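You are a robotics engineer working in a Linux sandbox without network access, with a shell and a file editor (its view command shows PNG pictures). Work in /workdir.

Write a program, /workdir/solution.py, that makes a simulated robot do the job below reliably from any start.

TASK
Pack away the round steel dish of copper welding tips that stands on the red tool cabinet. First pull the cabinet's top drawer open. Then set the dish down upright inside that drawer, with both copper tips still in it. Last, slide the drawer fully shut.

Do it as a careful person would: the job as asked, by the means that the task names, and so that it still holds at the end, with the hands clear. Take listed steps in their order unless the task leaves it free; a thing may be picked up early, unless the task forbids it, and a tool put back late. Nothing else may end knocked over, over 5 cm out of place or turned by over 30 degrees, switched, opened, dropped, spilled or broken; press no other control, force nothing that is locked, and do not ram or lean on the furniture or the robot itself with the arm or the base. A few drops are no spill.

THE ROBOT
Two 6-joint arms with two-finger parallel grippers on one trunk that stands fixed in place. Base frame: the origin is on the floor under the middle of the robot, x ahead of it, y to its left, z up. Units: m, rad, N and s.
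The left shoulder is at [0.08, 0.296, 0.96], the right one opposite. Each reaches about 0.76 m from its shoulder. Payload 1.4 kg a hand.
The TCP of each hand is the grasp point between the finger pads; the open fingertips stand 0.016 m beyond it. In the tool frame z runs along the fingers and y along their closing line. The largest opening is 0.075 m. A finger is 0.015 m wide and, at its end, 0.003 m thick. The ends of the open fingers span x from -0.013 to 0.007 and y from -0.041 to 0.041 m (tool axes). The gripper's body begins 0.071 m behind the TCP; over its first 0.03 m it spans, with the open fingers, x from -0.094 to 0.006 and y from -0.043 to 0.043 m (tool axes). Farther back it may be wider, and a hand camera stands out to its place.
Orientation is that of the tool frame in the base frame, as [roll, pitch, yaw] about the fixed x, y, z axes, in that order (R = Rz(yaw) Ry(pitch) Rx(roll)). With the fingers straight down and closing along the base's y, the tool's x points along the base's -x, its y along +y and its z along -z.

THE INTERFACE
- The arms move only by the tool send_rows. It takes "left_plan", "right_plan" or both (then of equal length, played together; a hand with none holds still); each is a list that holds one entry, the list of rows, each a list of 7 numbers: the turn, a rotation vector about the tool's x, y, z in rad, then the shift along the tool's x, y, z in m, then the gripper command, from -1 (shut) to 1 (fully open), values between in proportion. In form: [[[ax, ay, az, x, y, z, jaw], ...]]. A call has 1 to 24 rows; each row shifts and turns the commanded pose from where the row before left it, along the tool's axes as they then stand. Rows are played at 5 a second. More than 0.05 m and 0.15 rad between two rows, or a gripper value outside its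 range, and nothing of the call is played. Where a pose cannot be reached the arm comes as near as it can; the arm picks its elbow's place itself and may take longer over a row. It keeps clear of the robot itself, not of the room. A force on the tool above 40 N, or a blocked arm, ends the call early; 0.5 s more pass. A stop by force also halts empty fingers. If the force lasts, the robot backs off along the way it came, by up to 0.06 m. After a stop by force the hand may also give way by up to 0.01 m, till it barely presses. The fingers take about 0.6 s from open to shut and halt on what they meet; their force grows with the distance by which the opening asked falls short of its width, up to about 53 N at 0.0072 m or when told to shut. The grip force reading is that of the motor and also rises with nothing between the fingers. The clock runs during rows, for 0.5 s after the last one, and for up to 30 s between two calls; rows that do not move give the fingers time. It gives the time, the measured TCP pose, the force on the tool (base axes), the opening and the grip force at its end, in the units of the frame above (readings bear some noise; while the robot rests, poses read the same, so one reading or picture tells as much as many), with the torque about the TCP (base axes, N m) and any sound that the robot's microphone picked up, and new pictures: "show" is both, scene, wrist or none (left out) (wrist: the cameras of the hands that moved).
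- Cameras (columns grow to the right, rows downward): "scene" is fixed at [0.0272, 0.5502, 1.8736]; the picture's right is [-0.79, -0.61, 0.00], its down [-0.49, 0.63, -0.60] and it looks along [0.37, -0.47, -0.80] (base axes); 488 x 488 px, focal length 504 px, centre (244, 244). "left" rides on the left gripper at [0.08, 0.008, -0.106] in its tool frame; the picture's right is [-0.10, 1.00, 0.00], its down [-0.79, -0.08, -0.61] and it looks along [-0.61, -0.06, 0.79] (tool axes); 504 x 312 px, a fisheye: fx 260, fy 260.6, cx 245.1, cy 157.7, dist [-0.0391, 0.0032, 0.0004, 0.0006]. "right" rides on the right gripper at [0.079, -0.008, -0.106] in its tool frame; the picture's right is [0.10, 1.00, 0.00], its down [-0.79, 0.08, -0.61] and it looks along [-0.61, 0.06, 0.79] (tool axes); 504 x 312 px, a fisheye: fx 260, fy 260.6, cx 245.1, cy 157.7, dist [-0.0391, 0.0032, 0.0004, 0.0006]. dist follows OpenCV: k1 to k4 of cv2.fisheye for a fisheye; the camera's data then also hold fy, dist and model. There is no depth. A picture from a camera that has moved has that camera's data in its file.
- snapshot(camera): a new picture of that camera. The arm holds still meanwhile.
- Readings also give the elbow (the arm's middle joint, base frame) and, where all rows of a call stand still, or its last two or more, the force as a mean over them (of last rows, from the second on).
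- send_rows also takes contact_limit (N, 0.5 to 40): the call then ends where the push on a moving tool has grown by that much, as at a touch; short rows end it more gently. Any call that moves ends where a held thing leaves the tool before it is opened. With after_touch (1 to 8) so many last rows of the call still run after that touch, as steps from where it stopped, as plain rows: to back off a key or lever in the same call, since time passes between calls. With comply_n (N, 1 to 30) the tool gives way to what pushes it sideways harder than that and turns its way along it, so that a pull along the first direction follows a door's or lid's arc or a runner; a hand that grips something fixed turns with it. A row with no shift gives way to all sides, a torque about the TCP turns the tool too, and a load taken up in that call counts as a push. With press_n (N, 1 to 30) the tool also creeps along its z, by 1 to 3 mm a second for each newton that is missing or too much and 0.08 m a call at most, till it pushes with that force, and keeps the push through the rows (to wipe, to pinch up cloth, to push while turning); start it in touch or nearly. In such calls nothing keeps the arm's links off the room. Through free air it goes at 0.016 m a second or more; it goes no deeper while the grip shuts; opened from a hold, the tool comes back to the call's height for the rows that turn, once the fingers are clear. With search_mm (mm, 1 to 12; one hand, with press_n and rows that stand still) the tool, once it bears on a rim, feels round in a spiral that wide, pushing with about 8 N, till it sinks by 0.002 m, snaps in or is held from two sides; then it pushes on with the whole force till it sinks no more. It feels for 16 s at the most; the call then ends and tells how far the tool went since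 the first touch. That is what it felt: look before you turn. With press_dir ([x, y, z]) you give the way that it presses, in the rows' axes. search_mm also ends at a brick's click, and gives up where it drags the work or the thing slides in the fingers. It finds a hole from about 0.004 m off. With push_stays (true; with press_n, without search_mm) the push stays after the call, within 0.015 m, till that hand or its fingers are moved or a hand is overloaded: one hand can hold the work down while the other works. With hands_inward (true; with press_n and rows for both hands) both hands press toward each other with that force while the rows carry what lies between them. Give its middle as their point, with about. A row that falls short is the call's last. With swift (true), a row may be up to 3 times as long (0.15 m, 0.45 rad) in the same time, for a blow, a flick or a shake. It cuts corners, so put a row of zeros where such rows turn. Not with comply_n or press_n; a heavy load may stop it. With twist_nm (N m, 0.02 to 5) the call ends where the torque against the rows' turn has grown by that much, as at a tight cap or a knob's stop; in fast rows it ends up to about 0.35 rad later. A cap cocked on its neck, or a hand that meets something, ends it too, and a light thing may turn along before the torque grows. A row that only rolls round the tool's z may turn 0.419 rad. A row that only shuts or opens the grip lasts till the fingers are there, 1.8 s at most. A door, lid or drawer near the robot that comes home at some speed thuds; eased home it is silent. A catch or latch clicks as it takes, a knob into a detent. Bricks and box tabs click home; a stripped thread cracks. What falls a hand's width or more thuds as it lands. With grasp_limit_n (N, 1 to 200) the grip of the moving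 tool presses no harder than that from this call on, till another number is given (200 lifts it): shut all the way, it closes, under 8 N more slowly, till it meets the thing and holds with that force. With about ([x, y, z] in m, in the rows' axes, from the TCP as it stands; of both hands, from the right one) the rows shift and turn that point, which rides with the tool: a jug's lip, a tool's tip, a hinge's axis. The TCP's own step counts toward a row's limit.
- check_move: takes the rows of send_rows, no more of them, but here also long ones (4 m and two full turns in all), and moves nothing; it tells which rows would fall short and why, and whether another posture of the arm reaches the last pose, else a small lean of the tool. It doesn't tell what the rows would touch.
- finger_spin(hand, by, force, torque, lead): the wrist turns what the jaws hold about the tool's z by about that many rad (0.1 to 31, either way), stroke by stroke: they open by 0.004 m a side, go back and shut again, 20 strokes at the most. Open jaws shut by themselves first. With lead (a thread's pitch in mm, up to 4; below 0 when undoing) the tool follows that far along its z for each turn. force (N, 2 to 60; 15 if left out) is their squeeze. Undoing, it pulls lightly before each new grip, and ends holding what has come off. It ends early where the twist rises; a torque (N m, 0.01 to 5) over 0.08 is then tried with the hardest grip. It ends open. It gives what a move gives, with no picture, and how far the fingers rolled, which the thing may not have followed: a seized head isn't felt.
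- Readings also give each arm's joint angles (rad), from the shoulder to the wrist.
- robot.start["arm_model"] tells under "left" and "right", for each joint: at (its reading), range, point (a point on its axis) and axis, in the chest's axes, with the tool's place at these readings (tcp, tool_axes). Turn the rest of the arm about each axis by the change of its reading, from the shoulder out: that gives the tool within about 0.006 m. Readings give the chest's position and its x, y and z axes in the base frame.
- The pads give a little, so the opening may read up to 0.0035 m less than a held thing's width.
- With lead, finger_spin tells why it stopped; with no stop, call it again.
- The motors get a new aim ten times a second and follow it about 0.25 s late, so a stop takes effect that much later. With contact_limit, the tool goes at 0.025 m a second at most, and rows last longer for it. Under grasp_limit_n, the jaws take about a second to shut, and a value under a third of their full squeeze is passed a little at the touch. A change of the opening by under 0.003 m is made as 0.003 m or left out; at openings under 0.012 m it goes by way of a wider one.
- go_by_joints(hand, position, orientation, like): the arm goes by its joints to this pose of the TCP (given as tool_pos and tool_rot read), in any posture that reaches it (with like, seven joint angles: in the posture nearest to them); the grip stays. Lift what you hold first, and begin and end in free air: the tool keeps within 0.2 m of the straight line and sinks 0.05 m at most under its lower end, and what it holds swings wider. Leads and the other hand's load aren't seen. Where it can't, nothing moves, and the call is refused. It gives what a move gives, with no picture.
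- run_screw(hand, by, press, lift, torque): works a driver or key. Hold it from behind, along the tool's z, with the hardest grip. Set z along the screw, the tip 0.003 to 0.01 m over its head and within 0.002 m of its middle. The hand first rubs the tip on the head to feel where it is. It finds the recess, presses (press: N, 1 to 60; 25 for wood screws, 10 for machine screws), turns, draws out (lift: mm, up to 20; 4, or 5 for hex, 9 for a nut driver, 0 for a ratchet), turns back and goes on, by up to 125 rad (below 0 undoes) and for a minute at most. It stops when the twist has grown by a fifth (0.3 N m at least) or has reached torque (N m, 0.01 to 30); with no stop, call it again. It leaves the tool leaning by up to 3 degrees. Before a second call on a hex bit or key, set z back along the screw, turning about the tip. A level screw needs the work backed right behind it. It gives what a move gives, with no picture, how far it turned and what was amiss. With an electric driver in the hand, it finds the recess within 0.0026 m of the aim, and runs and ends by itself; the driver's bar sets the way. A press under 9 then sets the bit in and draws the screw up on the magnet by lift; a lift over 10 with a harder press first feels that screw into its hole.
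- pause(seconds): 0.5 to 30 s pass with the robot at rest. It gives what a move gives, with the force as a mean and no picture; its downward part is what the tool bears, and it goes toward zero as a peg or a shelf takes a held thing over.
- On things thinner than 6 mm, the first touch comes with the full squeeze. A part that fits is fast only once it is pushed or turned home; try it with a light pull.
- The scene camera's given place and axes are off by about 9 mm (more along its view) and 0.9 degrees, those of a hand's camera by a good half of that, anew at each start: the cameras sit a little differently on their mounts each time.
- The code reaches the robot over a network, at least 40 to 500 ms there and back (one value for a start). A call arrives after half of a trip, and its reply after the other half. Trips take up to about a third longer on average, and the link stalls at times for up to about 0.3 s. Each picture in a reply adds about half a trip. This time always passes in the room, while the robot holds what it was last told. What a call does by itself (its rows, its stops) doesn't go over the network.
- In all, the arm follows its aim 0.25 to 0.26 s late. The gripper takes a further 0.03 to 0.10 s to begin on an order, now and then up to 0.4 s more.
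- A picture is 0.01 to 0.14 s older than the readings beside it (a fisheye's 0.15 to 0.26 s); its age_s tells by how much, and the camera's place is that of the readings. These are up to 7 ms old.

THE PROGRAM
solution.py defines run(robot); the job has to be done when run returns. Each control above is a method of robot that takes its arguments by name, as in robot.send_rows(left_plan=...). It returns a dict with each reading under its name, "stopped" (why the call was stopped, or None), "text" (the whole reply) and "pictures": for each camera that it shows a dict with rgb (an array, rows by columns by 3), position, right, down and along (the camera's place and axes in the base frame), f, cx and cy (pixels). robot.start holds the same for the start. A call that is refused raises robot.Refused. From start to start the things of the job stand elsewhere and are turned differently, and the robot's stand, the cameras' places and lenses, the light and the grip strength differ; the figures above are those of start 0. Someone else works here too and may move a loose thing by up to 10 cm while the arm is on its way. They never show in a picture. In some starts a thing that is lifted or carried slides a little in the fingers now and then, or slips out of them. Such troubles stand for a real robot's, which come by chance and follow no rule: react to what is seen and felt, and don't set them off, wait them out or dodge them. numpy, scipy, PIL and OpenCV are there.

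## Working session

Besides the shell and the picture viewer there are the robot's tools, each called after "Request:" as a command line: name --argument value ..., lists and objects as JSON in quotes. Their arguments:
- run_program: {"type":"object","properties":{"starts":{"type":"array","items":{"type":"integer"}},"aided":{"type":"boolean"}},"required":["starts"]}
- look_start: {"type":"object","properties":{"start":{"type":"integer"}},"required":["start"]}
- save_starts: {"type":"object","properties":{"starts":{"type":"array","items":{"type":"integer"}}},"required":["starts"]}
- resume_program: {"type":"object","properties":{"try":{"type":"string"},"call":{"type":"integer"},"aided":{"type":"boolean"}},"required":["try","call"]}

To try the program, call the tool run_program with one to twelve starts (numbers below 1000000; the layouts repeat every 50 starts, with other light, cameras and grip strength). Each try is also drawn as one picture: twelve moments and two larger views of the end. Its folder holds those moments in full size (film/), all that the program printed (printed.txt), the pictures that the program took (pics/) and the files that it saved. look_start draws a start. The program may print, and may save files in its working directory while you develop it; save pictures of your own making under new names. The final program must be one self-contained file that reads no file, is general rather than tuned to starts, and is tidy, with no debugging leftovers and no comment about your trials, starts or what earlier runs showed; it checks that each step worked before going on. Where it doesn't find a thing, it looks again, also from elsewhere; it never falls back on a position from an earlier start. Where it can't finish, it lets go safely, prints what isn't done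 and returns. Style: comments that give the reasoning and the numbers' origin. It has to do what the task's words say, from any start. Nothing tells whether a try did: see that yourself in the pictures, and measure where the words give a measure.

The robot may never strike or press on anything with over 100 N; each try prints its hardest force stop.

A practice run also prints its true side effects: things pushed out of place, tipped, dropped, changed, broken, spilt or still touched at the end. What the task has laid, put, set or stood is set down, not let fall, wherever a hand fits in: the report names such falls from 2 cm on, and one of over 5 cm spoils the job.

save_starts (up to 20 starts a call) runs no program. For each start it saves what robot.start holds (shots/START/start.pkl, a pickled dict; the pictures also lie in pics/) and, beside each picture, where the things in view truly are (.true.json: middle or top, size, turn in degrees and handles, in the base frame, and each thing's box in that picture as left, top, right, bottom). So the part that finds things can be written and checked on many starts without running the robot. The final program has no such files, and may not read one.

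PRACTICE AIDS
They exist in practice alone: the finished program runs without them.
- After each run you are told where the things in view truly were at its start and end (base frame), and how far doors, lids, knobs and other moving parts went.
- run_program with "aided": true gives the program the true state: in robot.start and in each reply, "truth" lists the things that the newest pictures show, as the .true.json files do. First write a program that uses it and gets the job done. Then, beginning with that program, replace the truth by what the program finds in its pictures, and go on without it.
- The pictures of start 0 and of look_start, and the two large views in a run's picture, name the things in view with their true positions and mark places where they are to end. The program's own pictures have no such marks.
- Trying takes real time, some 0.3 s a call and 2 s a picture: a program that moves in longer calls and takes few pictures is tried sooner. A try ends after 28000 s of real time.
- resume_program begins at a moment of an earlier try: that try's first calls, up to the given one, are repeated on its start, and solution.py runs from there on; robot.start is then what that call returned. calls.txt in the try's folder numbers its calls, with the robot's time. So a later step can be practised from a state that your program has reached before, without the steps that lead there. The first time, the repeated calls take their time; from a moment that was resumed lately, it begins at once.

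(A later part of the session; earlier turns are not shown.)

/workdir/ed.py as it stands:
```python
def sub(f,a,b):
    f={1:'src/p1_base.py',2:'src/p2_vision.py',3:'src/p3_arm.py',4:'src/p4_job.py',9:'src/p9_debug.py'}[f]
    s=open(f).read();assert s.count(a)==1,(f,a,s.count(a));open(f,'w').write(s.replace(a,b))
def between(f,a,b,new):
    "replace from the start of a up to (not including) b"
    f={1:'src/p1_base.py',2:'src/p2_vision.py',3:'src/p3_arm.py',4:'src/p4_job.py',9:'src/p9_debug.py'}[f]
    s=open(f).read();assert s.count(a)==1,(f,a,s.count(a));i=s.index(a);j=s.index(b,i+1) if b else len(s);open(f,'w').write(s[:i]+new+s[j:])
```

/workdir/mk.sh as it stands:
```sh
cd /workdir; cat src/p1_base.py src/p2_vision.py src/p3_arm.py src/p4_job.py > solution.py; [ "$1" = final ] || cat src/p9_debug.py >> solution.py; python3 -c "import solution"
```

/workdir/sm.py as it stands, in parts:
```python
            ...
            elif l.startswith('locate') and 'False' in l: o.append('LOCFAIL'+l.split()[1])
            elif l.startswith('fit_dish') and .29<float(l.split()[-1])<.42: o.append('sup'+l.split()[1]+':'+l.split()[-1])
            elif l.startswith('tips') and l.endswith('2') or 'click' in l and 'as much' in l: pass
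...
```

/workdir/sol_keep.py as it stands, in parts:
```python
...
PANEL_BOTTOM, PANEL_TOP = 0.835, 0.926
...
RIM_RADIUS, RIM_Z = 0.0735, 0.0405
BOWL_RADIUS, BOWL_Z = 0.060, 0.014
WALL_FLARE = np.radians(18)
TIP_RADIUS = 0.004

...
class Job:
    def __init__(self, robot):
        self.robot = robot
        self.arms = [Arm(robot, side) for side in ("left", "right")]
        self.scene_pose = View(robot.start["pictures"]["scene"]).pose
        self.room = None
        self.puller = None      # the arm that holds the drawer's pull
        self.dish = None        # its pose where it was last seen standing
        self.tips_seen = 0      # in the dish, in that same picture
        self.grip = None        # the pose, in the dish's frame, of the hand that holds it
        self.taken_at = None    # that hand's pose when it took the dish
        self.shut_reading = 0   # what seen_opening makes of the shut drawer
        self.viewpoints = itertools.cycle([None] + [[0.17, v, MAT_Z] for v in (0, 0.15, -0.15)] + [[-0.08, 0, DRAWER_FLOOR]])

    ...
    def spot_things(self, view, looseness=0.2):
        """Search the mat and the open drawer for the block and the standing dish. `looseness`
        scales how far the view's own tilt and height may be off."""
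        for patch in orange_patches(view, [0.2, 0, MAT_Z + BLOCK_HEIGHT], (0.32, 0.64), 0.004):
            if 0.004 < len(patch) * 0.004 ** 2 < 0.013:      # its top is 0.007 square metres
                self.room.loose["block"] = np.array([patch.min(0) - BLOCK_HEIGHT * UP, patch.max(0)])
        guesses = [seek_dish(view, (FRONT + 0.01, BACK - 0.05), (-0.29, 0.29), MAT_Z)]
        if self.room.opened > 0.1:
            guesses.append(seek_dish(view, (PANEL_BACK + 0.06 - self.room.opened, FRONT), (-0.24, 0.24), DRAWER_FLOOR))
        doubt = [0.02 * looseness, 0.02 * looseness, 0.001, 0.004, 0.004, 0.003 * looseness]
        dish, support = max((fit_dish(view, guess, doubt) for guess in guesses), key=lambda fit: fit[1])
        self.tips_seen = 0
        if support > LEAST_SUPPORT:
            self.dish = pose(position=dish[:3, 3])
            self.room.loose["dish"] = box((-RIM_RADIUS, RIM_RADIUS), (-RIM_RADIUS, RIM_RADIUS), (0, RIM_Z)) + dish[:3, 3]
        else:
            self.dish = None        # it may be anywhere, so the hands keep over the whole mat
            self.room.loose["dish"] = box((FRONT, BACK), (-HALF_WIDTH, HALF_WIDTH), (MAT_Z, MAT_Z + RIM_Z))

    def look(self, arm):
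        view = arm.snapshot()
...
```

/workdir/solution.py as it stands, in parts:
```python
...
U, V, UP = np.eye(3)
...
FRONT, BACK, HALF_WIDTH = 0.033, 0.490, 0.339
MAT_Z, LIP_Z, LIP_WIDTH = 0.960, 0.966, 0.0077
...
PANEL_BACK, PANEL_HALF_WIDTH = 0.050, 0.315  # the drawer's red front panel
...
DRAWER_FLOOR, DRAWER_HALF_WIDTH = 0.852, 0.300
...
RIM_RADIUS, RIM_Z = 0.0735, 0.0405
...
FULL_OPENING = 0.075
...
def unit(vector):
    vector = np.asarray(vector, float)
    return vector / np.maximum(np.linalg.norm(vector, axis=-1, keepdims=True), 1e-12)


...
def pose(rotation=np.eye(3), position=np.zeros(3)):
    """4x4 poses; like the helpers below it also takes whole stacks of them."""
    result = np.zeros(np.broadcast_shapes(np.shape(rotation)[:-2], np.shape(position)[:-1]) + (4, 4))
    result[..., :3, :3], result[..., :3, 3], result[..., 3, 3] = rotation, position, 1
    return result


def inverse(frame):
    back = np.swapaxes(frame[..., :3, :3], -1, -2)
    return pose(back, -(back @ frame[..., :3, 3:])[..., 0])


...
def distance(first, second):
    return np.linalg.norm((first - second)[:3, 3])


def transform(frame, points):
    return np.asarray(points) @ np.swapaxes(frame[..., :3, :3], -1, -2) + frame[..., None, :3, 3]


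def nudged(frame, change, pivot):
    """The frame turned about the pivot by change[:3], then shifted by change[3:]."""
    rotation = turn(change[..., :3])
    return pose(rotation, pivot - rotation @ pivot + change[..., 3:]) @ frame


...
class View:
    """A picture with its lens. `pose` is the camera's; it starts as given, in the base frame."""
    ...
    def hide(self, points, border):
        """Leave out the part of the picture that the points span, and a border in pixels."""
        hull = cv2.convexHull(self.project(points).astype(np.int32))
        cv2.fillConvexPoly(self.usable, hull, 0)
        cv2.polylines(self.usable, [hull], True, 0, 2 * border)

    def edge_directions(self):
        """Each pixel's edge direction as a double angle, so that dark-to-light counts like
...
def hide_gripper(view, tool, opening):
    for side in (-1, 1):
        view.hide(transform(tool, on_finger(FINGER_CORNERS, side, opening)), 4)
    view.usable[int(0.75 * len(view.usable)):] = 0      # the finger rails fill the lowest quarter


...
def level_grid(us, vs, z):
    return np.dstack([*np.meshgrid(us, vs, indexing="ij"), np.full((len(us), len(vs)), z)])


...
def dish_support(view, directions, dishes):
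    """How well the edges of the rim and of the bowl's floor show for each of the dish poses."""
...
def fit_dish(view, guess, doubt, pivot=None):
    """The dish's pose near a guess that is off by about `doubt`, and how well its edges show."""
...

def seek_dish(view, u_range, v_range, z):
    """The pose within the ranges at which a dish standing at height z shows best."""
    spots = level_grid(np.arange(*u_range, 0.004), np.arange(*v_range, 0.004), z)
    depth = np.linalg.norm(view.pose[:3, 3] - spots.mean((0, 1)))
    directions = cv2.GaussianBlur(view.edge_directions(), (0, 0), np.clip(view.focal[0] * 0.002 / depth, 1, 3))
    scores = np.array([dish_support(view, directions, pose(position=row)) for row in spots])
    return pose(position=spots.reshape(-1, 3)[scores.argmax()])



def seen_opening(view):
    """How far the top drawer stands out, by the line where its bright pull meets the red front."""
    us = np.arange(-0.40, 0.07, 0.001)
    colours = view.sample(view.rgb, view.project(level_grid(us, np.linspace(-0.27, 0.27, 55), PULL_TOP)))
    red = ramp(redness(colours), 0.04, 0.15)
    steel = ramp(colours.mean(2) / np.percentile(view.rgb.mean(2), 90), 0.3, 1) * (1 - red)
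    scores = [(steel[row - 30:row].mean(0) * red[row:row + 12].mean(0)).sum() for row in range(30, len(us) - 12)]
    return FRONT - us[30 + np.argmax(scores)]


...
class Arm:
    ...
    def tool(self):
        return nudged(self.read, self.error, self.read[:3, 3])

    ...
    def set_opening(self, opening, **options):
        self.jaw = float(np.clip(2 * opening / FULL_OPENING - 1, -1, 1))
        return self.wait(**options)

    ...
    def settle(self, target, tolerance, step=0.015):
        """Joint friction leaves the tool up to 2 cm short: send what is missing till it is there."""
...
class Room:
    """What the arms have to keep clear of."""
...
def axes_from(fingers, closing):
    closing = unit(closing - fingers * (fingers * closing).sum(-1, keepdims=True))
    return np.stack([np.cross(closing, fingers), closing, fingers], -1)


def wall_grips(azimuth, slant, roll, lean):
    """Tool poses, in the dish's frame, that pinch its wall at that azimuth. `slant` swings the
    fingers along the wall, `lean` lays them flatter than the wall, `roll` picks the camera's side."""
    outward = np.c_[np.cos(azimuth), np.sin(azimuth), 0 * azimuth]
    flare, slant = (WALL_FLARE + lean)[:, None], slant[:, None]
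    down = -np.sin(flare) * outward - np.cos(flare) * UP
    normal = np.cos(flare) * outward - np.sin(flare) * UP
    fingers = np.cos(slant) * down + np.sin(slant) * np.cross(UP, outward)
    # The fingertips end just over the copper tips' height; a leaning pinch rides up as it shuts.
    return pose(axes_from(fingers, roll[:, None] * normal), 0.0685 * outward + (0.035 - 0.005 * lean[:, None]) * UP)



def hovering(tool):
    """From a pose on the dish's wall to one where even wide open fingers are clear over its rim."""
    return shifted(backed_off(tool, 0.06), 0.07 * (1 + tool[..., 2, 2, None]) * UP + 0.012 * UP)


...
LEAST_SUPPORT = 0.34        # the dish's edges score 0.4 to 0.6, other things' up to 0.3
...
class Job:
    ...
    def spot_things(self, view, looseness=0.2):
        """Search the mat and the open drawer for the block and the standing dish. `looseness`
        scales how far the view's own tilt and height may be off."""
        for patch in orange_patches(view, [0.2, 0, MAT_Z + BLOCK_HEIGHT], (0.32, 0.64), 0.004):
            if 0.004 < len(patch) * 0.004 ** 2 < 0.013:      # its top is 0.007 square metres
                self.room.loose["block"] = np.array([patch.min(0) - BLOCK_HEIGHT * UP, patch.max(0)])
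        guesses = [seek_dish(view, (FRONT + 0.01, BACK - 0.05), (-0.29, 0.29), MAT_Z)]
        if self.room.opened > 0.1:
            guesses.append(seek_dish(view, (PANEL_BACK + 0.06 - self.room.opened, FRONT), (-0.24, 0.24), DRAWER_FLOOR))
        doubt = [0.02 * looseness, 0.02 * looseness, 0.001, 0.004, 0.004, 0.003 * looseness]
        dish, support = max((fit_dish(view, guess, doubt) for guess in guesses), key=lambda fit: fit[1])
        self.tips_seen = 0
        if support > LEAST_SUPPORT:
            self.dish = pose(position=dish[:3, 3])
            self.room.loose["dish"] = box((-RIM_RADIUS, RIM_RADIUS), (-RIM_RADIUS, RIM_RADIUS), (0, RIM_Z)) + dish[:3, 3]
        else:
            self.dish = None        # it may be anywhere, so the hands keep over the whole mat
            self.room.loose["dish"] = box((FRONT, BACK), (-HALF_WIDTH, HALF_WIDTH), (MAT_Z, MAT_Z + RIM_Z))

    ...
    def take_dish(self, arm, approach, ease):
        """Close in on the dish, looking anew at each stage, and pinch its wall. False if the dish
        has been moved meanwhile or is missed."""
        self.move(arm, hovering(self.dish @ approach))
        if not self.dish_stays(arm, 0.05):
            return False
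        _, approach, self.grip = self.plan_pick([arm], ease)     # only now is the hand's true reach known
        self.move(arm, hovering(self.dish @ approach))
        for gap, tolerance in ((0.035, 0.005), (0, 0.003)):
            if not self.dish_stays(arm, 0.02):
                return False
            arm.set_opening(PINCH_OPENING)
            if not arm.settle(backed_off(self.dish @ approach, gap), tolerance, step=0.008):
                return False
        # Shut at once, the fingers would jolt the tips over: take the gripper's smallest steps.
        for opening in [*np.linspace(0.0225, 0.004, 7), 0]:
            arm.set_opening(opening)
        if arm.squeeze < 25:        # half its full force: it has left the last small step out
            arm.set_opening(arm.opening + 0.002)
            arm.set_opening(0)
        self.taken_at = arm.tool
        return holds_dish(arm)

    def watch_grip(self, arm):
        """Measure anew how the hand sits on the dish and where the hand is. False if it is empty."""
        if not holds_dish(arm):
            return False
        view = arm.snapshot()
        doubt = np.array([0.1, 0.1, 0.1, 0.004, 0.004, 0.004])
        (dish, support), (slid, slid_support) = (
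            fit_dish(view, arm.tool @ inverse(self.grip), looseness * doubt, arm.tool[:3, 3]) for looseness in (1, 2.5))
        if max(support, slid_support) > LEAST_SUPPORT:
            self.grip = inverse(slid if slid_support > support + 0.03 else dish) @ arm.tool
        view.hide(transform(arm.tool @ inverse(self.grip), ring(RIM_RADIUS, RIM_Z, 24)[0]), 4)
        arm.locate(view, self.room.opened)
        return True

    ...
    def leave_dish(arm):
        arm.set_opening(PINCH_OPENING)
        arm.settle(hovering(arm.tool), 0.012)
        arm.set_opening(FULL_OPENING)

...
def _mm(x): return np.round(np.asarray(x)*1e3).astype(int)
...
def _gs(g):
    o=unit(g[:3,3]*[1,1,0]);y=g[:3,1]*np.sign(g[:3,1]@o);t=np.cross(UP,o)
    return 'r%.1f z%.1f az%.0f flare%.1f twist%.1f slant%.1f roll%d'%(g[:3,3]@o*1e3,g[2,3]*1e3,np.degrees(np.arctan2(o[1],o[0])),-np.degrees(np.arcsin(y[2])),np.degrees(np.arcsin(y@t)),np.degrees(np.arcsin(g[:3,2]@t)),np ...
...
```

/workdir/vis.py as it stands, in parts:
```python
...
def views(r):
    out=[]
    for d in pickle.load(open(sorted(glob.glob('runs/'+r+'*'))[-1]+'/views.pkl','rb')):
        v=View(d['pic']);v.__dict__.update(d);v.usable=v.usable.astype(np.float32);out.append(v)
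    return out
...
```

View /workdir/pics/z.png

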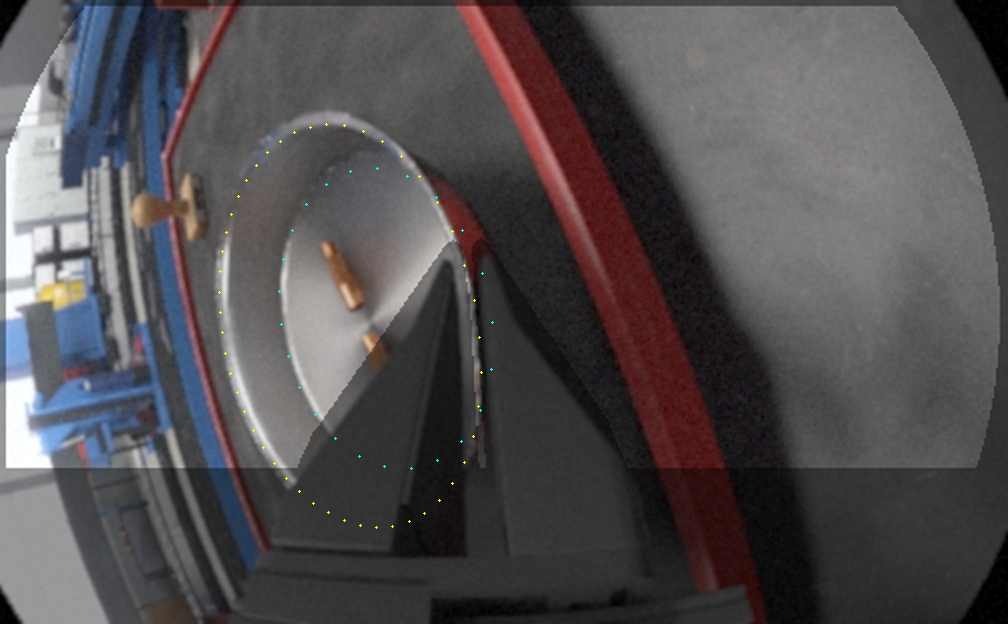

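```bash
cd /workdir && cat > e_3.py <<'E'
from ed import *
between(2,'def seek_dish','def seen_opening','''def seek_dish(view, dishes):
    """The one of many poses, a few millimetres apart, at which a dish shows best."""
    depth = np.linalg.norm(view.pose[:3, 3] - dishes[:, :3, 3].mean(0))
    directions = cv2.GaussianBlur(view.edge_directions(), (0, 0), np.clip(view.focal[0] * 0.0015 / depth, 1, 2))
    directions -= cv2.GaussianBlur(directions, (0, 0), 8)       # or clutter would fit everywhere
    batches = np.array_split(dishes, len(dishes) // 1000 + 1)
    return dishes[np.concatenate([dish_support(view, directions, batch) for batch in batches]).argmax()]


def standing_poses(u_range, v_range, z):
    return pose(position=level_grid(np.arange(*u_range, 0.004), np.arange(*v_range, 0.004), z).reshape(-1, 3))


def fit_held_dish(view, guess, pivot):
    """Like fit_dish, for a dish that may have swung by 20 degrees or so about the fingers."""
    doubt = np.array([0.1, 0.1, 0.1, 0.004, 0.004, 0.004])
    swings = np.random.default_rng(0).normal(size=(20000, 6)) * [0.2, 0.2, 0.1, 0.003, 0.003, 0.003]
    kept = fit_dish(view, guess, doubt, pivot)
    swung = fit_dish(view, seek_dish(view, nudged(guess, swings, pivot)), doubt / 2, pivot)
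    return swung if swung[1] > kept[1] + 0.03 else kept


''')
sub(4,'''        guesses = [seek_dish(view, (FRONT + 0.01, BACK - 0.05), (-0.29, 0.29), MAT_Z)]
        if self.room.opened > 0.1:
            guesses.append(seek_dish(view, (PANEL_BACK + 0.06 - self.room.opened, FRONT), (-0.24, 0.24), DRAWER_FLOOR))
''','''        floors = [standing_poses((FRONT + 0.01, BACK - 0.05), (-0.29, 0.29), MAT_Z)]
        if self.room.opened > 0.1:
            floors.append(standing_poses((PANEL_BACK + 0.06 - self.room.opened, FRONT), (-0.24, 0.24), DRAWER_FLOOR))
''')
sub(4,'max((fit_dish(view, guess, doubt) for guess in guesses), key','max((fit_dish(view, seek_dish(view, poses), doubt) for poses in floors), key')
between(4,'        doubt = np.array([0.1, 0.1, 0.1, 0.004','        view.hide(transform(arm.tool','''        dish, support = fit_held_dish(view, arm.tool @ inverse(self.grip), arm.tool[:3, 3])
        if support < LEAST_SUPPORT:
            return False
        self.grip = inverse(dish) @ arm.tool
''')
sub(4,'view.hide(transform(arm.tool @ inverse(self.grip), ring','view.hide(transform(dish, ring')
sub(4,'where the hand is. False if it is empty.','where the hand is. False if no dish\n        is felt and seen in it.')
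between(4,'        if arm.squeeze < 25','        self.taken_at = arm.tool','''        if arm.squeeze < 40:        # fingers that halt early stay short of their 50 N unless given a force
            arm.set_opening(0, grasp_limit_n=46)
''')
sub(4,'''        arm.settle(hovering(arm.tool), 0.012)
        arm.set_opening(FULL_OPENING)''','''        arm.settle(hovering(arm.tool), 0.012)
        arm.set_opening(FULL_OPENING, grasp_limit_n=200)''')
between(3,'    # The fingertips end just over','def hovering','''    # The pads' middle lies 8 mm beside the TCP; it goes square to the wall, or shutting would twist the dish.
    # The fingertips end just over the copper tips' height; a leaning pinch rides up as it shuts.
    position = 0.068 * outward + 0.008 * roll[:, None] * along + (0.035 - 0.005 * lean[:, None]) * UP
    return pose(axes_from(fingers, roll[:, None] * normal), position)


''')
sub(3,'''    fingers = np.cos(slant) * down + np.sin(slant) * np.cross(UP, outward)
''','''    along = np.cross(UP, outward)
    fingers = np.cos(slant) * down + np.sin(slant) * along
''')
E
python3 e_3.py; sh mk.sh; cat > t12.py <<'E'
# re-fit logged views: held fits and standing fits
import sys,glob,pickle,re,time
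src=open('solution.py').read();exec(src)
import builtins
P=builtins.print
print=lambda *a:None
for run in sys.argv[1:]:
  for d in glob.glob('runs/%s*'%run):
    Vs=pickle.load(open(d+'/views.pkl','rb'));L=open(d+'/log.txt').read().split('\n')
    o=[];held=set()
    for i,l in enumerate(L):
        if l.startswith('plan_pick'):
            m=re.search(r'az(\S+) flare(\S+) twist\S+ slant(\S+) roll(-?1)',l);az,fl,sl,ro=map(float,m.groups())
            grip=wall_grips(*[np.array([x]) for x in (np.radians(az),np.radians(sl),ro,0)])[0]
        if l.startswith('held r'):
            n=int(re.search(r'#(\d+)',L[i-1])[1]);held.add(n);x=Vs[n];v=View(x['pic']);v.pose=x['pose0'];tool=v.pose@inverse(x['mount']);hide_gripper(v,tool,x['opening'])
            dish,s=fit_held_dish(v,tool@inverse(grip),tool[:3,3]);grip=inverse(dish)@tool
            o.append('%.2f/%.2f z%.0f'%(v.fits[0][1],v.fits[1][1],grip[2,3]*1e3)+(' '+_gs(grip) if s!=v.fits[0][1] else ''))
    el=[]
    for n,x in enumerate(Vs):
        if x['fits'] and n not in held:
            old,s=max(x['fits'],key=lambda f:f[1]);v=View(x['pic']);v.pose=x['pose'];v.usable=x['usable'].astype(np.float32)
            class J: pass
            j=J();j.room=Room(pose(),[]);j.room.opened=x['op'] or 0;Job.spot_things(j,v,1 if v.fisheye is not None else .2)
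            new,s2=max(v.fits,key=lambda f:f[1])
            if distance(old,new)>.003 or abs(s-s2)>.03: o.append('CHANGED#%d %s %.2f -> %s %.2f'%(n,_mm(old[:3,3]),s,_mm(new[:3,3]),s2))
            if s>.34: el.append(unit((v.pose-old)[:3,3]-RIM_Z*UP)[2])
    P(d[5:],*o,'el%.2f'%min(el))
E
(python3 t12.py 015 023 027 > o0.txt &  python3 t12.py 018 024 > o1.txt; wait); cat o0.txt o1.txt
```

```text
015_start47 0.52/0.53 z39 0.50/0.50 z40 0.47/0.48 z39 0.49/0.48 z40 CHANGED#3 [ 103 -209  960] 0.27 -> [109  -4 960] 0.25 CHANGED#7 [ 103 -209  960] 0.27 -> [110  -4 960] 0.24 el0.44
015_start9 0.50/0.50 z36 0.49/0.49 z37 0.49/0.48 z38 0.44/0.44 z40 el0.44
015_start1 0.46/0.46 z38 0.49/0.50 z37 0.57/0.56 z35 0.53/0.53 z35 el0.31
015_start3 0.44/0.45 z37 0.52/0.51 z39 0.55/0.55 z40 0.50/0.50 z40 el0.52
023_start59 0.52/0.52 z38 0.55/0.56 z40 0.51/0.51 z44 0.48/0.48 z44 el0.48
023_start51 0.47/0.47 z39 0.50/0.48 z43 0.52/0.52 z44 0.43/0.43 z45 CHANGED#8 [154 -50 963] 0.56 -> [158 -50 960] 0.54 el0.46
023_start63 0.49/0.51 z35 0.54/0.54 z37 0.57/0.57 z38 0.49/0.49 z39 el0.49
027_start143 0.31/0.43 z40 r71.5 z40.0 az167 flare34.1 twist-6.8 slant34.5 roll1 CHANGED#11 [ 442 -143  962] 0.47 -> [ 42  37 958] 0.37 el0.32
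027_start107 0.63/0.64 z36 0.62/0.62 z38 0.61/0.61 z39 0.62/0.61 z40 CHANGED#14 [-93  -7 850] 0.72 -> [-93  -7 852] 0.76 el0.72
027_start110 0.48/0.46 z33 0.53/0.53 z32 0.54/0.54 z32 0.43/0.43 z32 el0.64
027_start117 0.46/0.48 z39 0.42/0.44 z41 0.44/0.44 z42 0.42/0.42 z44 el0.60
027_start119 0.48/0.48 z39 0.54/0.55 z41 0.51/0.49 z43 0.45/0.45 z46 el0.61
027_start132 0.44/0.44 z38 0.48/0.49 z39 0.52/0.52 z39 0.47/0.47 z39 CHANGED#3 [116 -18 960] 0.43 -> [116 -15 960] 0.43 el0.57
018_start15 0.35/0.44 z39 r72.5 z39.1 az148 flare24.0 twist-7.0 slant17.6 roll1 0.50/0.50 z39 0.49/0.48 z40 0.41/0.41 z41 CHANGED#14 [-105  -12  853] 0.55 -> [-105  -12  855] 0.58 el0.61
018_start0 0.43/0.44 z39 0.53/0.53 z40 0.51/0.50 z42 0.44/0.44 z42 el0.54
018_start9 0.48/0.48 z38 0.53/0.53 z40 0.52/0.52 z41 0.46/0.46 z41 el0.43
018_start8 0.43/0.44 z37 0.52/0.52 z38 0.54/0.54 z39 0.47/0.46 z41 el0.66
024_start112 0.44/0.44 z36 0.54/0.54 z37 0.49/0.49 z38 0.45/0.45 z38 el0.64
024_start120 0.62/0.63 z39 0.60/0.60 z42 0.61/0.61 z44 0.62/0.61 z45 CHANGED#14 [ -67 -120  851] 0.66 -> [ -66 -121  853] 0.71 el0.64
024_start110 0.48/0.48 z36 0.54/0.54 z36 0.54/0.54 z38 0.46/0.45 z39 el0.62
024_start102 0.51/0.51 z36 0.53/0.54 z39 0.53/0.53 z43 0.45/0.45 z44 el0.51
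024_start114 0.45/0.46 z37 0.49/0.50 z40 0.51/0.51 z41 0.45/0.44 z44 el0.56
024_start106 0.58/0.60 z34 0.58/0.58 z37 0.56/0.54 z38 0.54/0.55 z42 CHANGED#14 [-87   5 855] 0.55 -> [-88   4 857] 0.61 el0.62
024_start104 0.45/0.43 z40 0.50/0.50 z43 0.53/0.52 z44 0.45/0.45 z44 el0.51
024_start107 0.39/0.66 z38 r69.1 z38.1 az-145 flare20.2 twist-3.5 slant12.8 roll1 0.48/0.49 z43 0.50/0.48 z47 0.51/0.48 z48 el0.59
```

```bash
cd /workdir && cat > cr.py <<'E'
import glob,re,sys
for r in sys.argv[1:]:
  for d in sorted(glob.glob('runs/%s*'%r)):
    o=[];ez=0
    for l in open(d+'/log.txt'):
        m=re.search(r' t(\d+) .*at \[(.*?)\] F.* w(\S+)',l)
        if m: t=m[1];z=int(m[2].split()[2]);w=float(m[3])
        m=re.search(r'TRUTH.*dish \[(.*?)\] (\d+)',l)
        if m and o is not None and 'w' in dir() and w<12: o.append('t%s:%d(%s°)'%(t,z-int(m[1].split()[2])+21,m[2]))
        if l.startswith('held r'): o.append(l.split()[2]+' |')
    print(d[-3:],*o);del w
E
python3 cr.py 018 023 027
```

```text
Traceback (most recent call last):
  File "/workdir/cr.py", line 7, in <module>
    if m: t=m[1];z=int(m[2].split()[2]);w=float(m[3])
                                          ~~~~~^^^^^^
ValueError: could not convert string to float: 'as'
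```

```bash
cd /workdir && sed -i 's/ w(\\S+)/ w([\\d.]+) /' cr.py && python3 cr.py 018 023 027
```

```text
rt0 t57:22(12°) z38.5 | t63:38(2°) z39.9 | t66:37(2°) z40.3 | t69:37(2°) z40.7 |
t15 t52:37(6°) z31.8 | t57:44(9°) z37.8 | t60:37(2°) z38.7 | t63:36(1°) z38.7 |
rt8 t48:41(4°) z37.4 | t53:36(1°) z38.7 | t57:34(2°) z38.7 | t60:35(2°) z40.5 |
rt9 t54:14(20°) z39.5 | t60:36(2°) z40.9 | t62:40(1°) z41.9 | t65:41(1°) z41.9 |
t51 t70:19(20°) z39.4 | t75:39(7°) z42.8 | t79:46(1°) z43.9 | t83:46(1°) z45.0 |
t59 t62:15(21°) z38.3 | t67:33(4°) z41.2 | t71:39(2°) z42.7 | t74:37(2°) z42.6 |
t63 t67:3(22°) z35.5 | t72:19(4°) z37.2 | t77:28(2°) z37.5 | t80:32(2°) z39.3 |
107 t64:26(4°) z36.4 | t69:28(4°) z37.6 | t73:34(2°) z38.2 | t77:35(2°) z38.2 | t84:34(2°)
110 t66:29(5°) z33.0 | t71:27(2°) z31.9 | t75:29(2°) z31.9 | t79:30(1°) z32.3 | t85:27(1°)
117 t71:31(13°) z39.9 | t76:44(3°) z42.8 | t80:40(1°) z44.0 | t84:38(2°) z46.0 | t89:40(2°)
119 t67:29(13°) z37.6 | t73:35(5°) z40.0 | t78:40(0°) z42.2 | t82:41(2°) z45.5 | t87:39(2°)
132 t58:35(1°) z37.2 | t62:36(1°) z37.9 | t66:36(1°) z38.3 | t69:37(1°) z37.8 | t74:33(1°)
143 t70:34(5°) z35.0 |
```

```bash
cd /workdir && cat > e_4.py <<'E'
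from ed import *
sub(2,'def fit_held_dish(view, guess, pivot):','def fit_swung_dish(view, guess, pivot):')
sub(2,'or so about the fingers.','or so about the pivot.')
sub(4,'fit_held_dish','fit_swung_dish')
sub(4,'''        self.tips_seen = 0
        if support > LEAST_SUPPORT:
            self.dish = pose(position=dish[:3, 3])
''','''        dish = pose(position=dish[:3, 3])
        if dish[2, 3] > PANEL_TOP and dish[0, 3] < FRONT + FOOT_RADIUS:      # propped up on the lip
            dish, support = fit_swung_dish(view, dish, dish[:3, 3] + FOOT_RADIUS * U)
        self.tips_seen = 0
        if support > LEAST_SUPPORT:
            self.dish = dish
''')
sub(1,'''BOWL_RADIUS, BOWL_Z = 0.060, 0.014
''','''BOWL_RADIUS, BOWL_Z = 0.060, 0.014
FOOT_RADIUS = 0.042
''')
E
python3 e_4.py; sed -i 's/fit_held_dish/fit_swung_dish/' t12.py; sh mk.sh; python3 t12.py 027_start143; sed -i "s/elif l.startswith('fit_dish') and .29<float(l.split()\[-1\])<.42/elif l.startswith('fit_dish') and .3<float(l.split()[-1])<.4/" sm.py
```

```text
027_start143 0.31/0.43 z40 r71.5 z40.0 az167 flare34.1 twist-6.8 slant34.5 roll1 CHANGED#11 [ 442 -143  962] 0.47 -> [ 40  38 968] 0.53 el0.32
```

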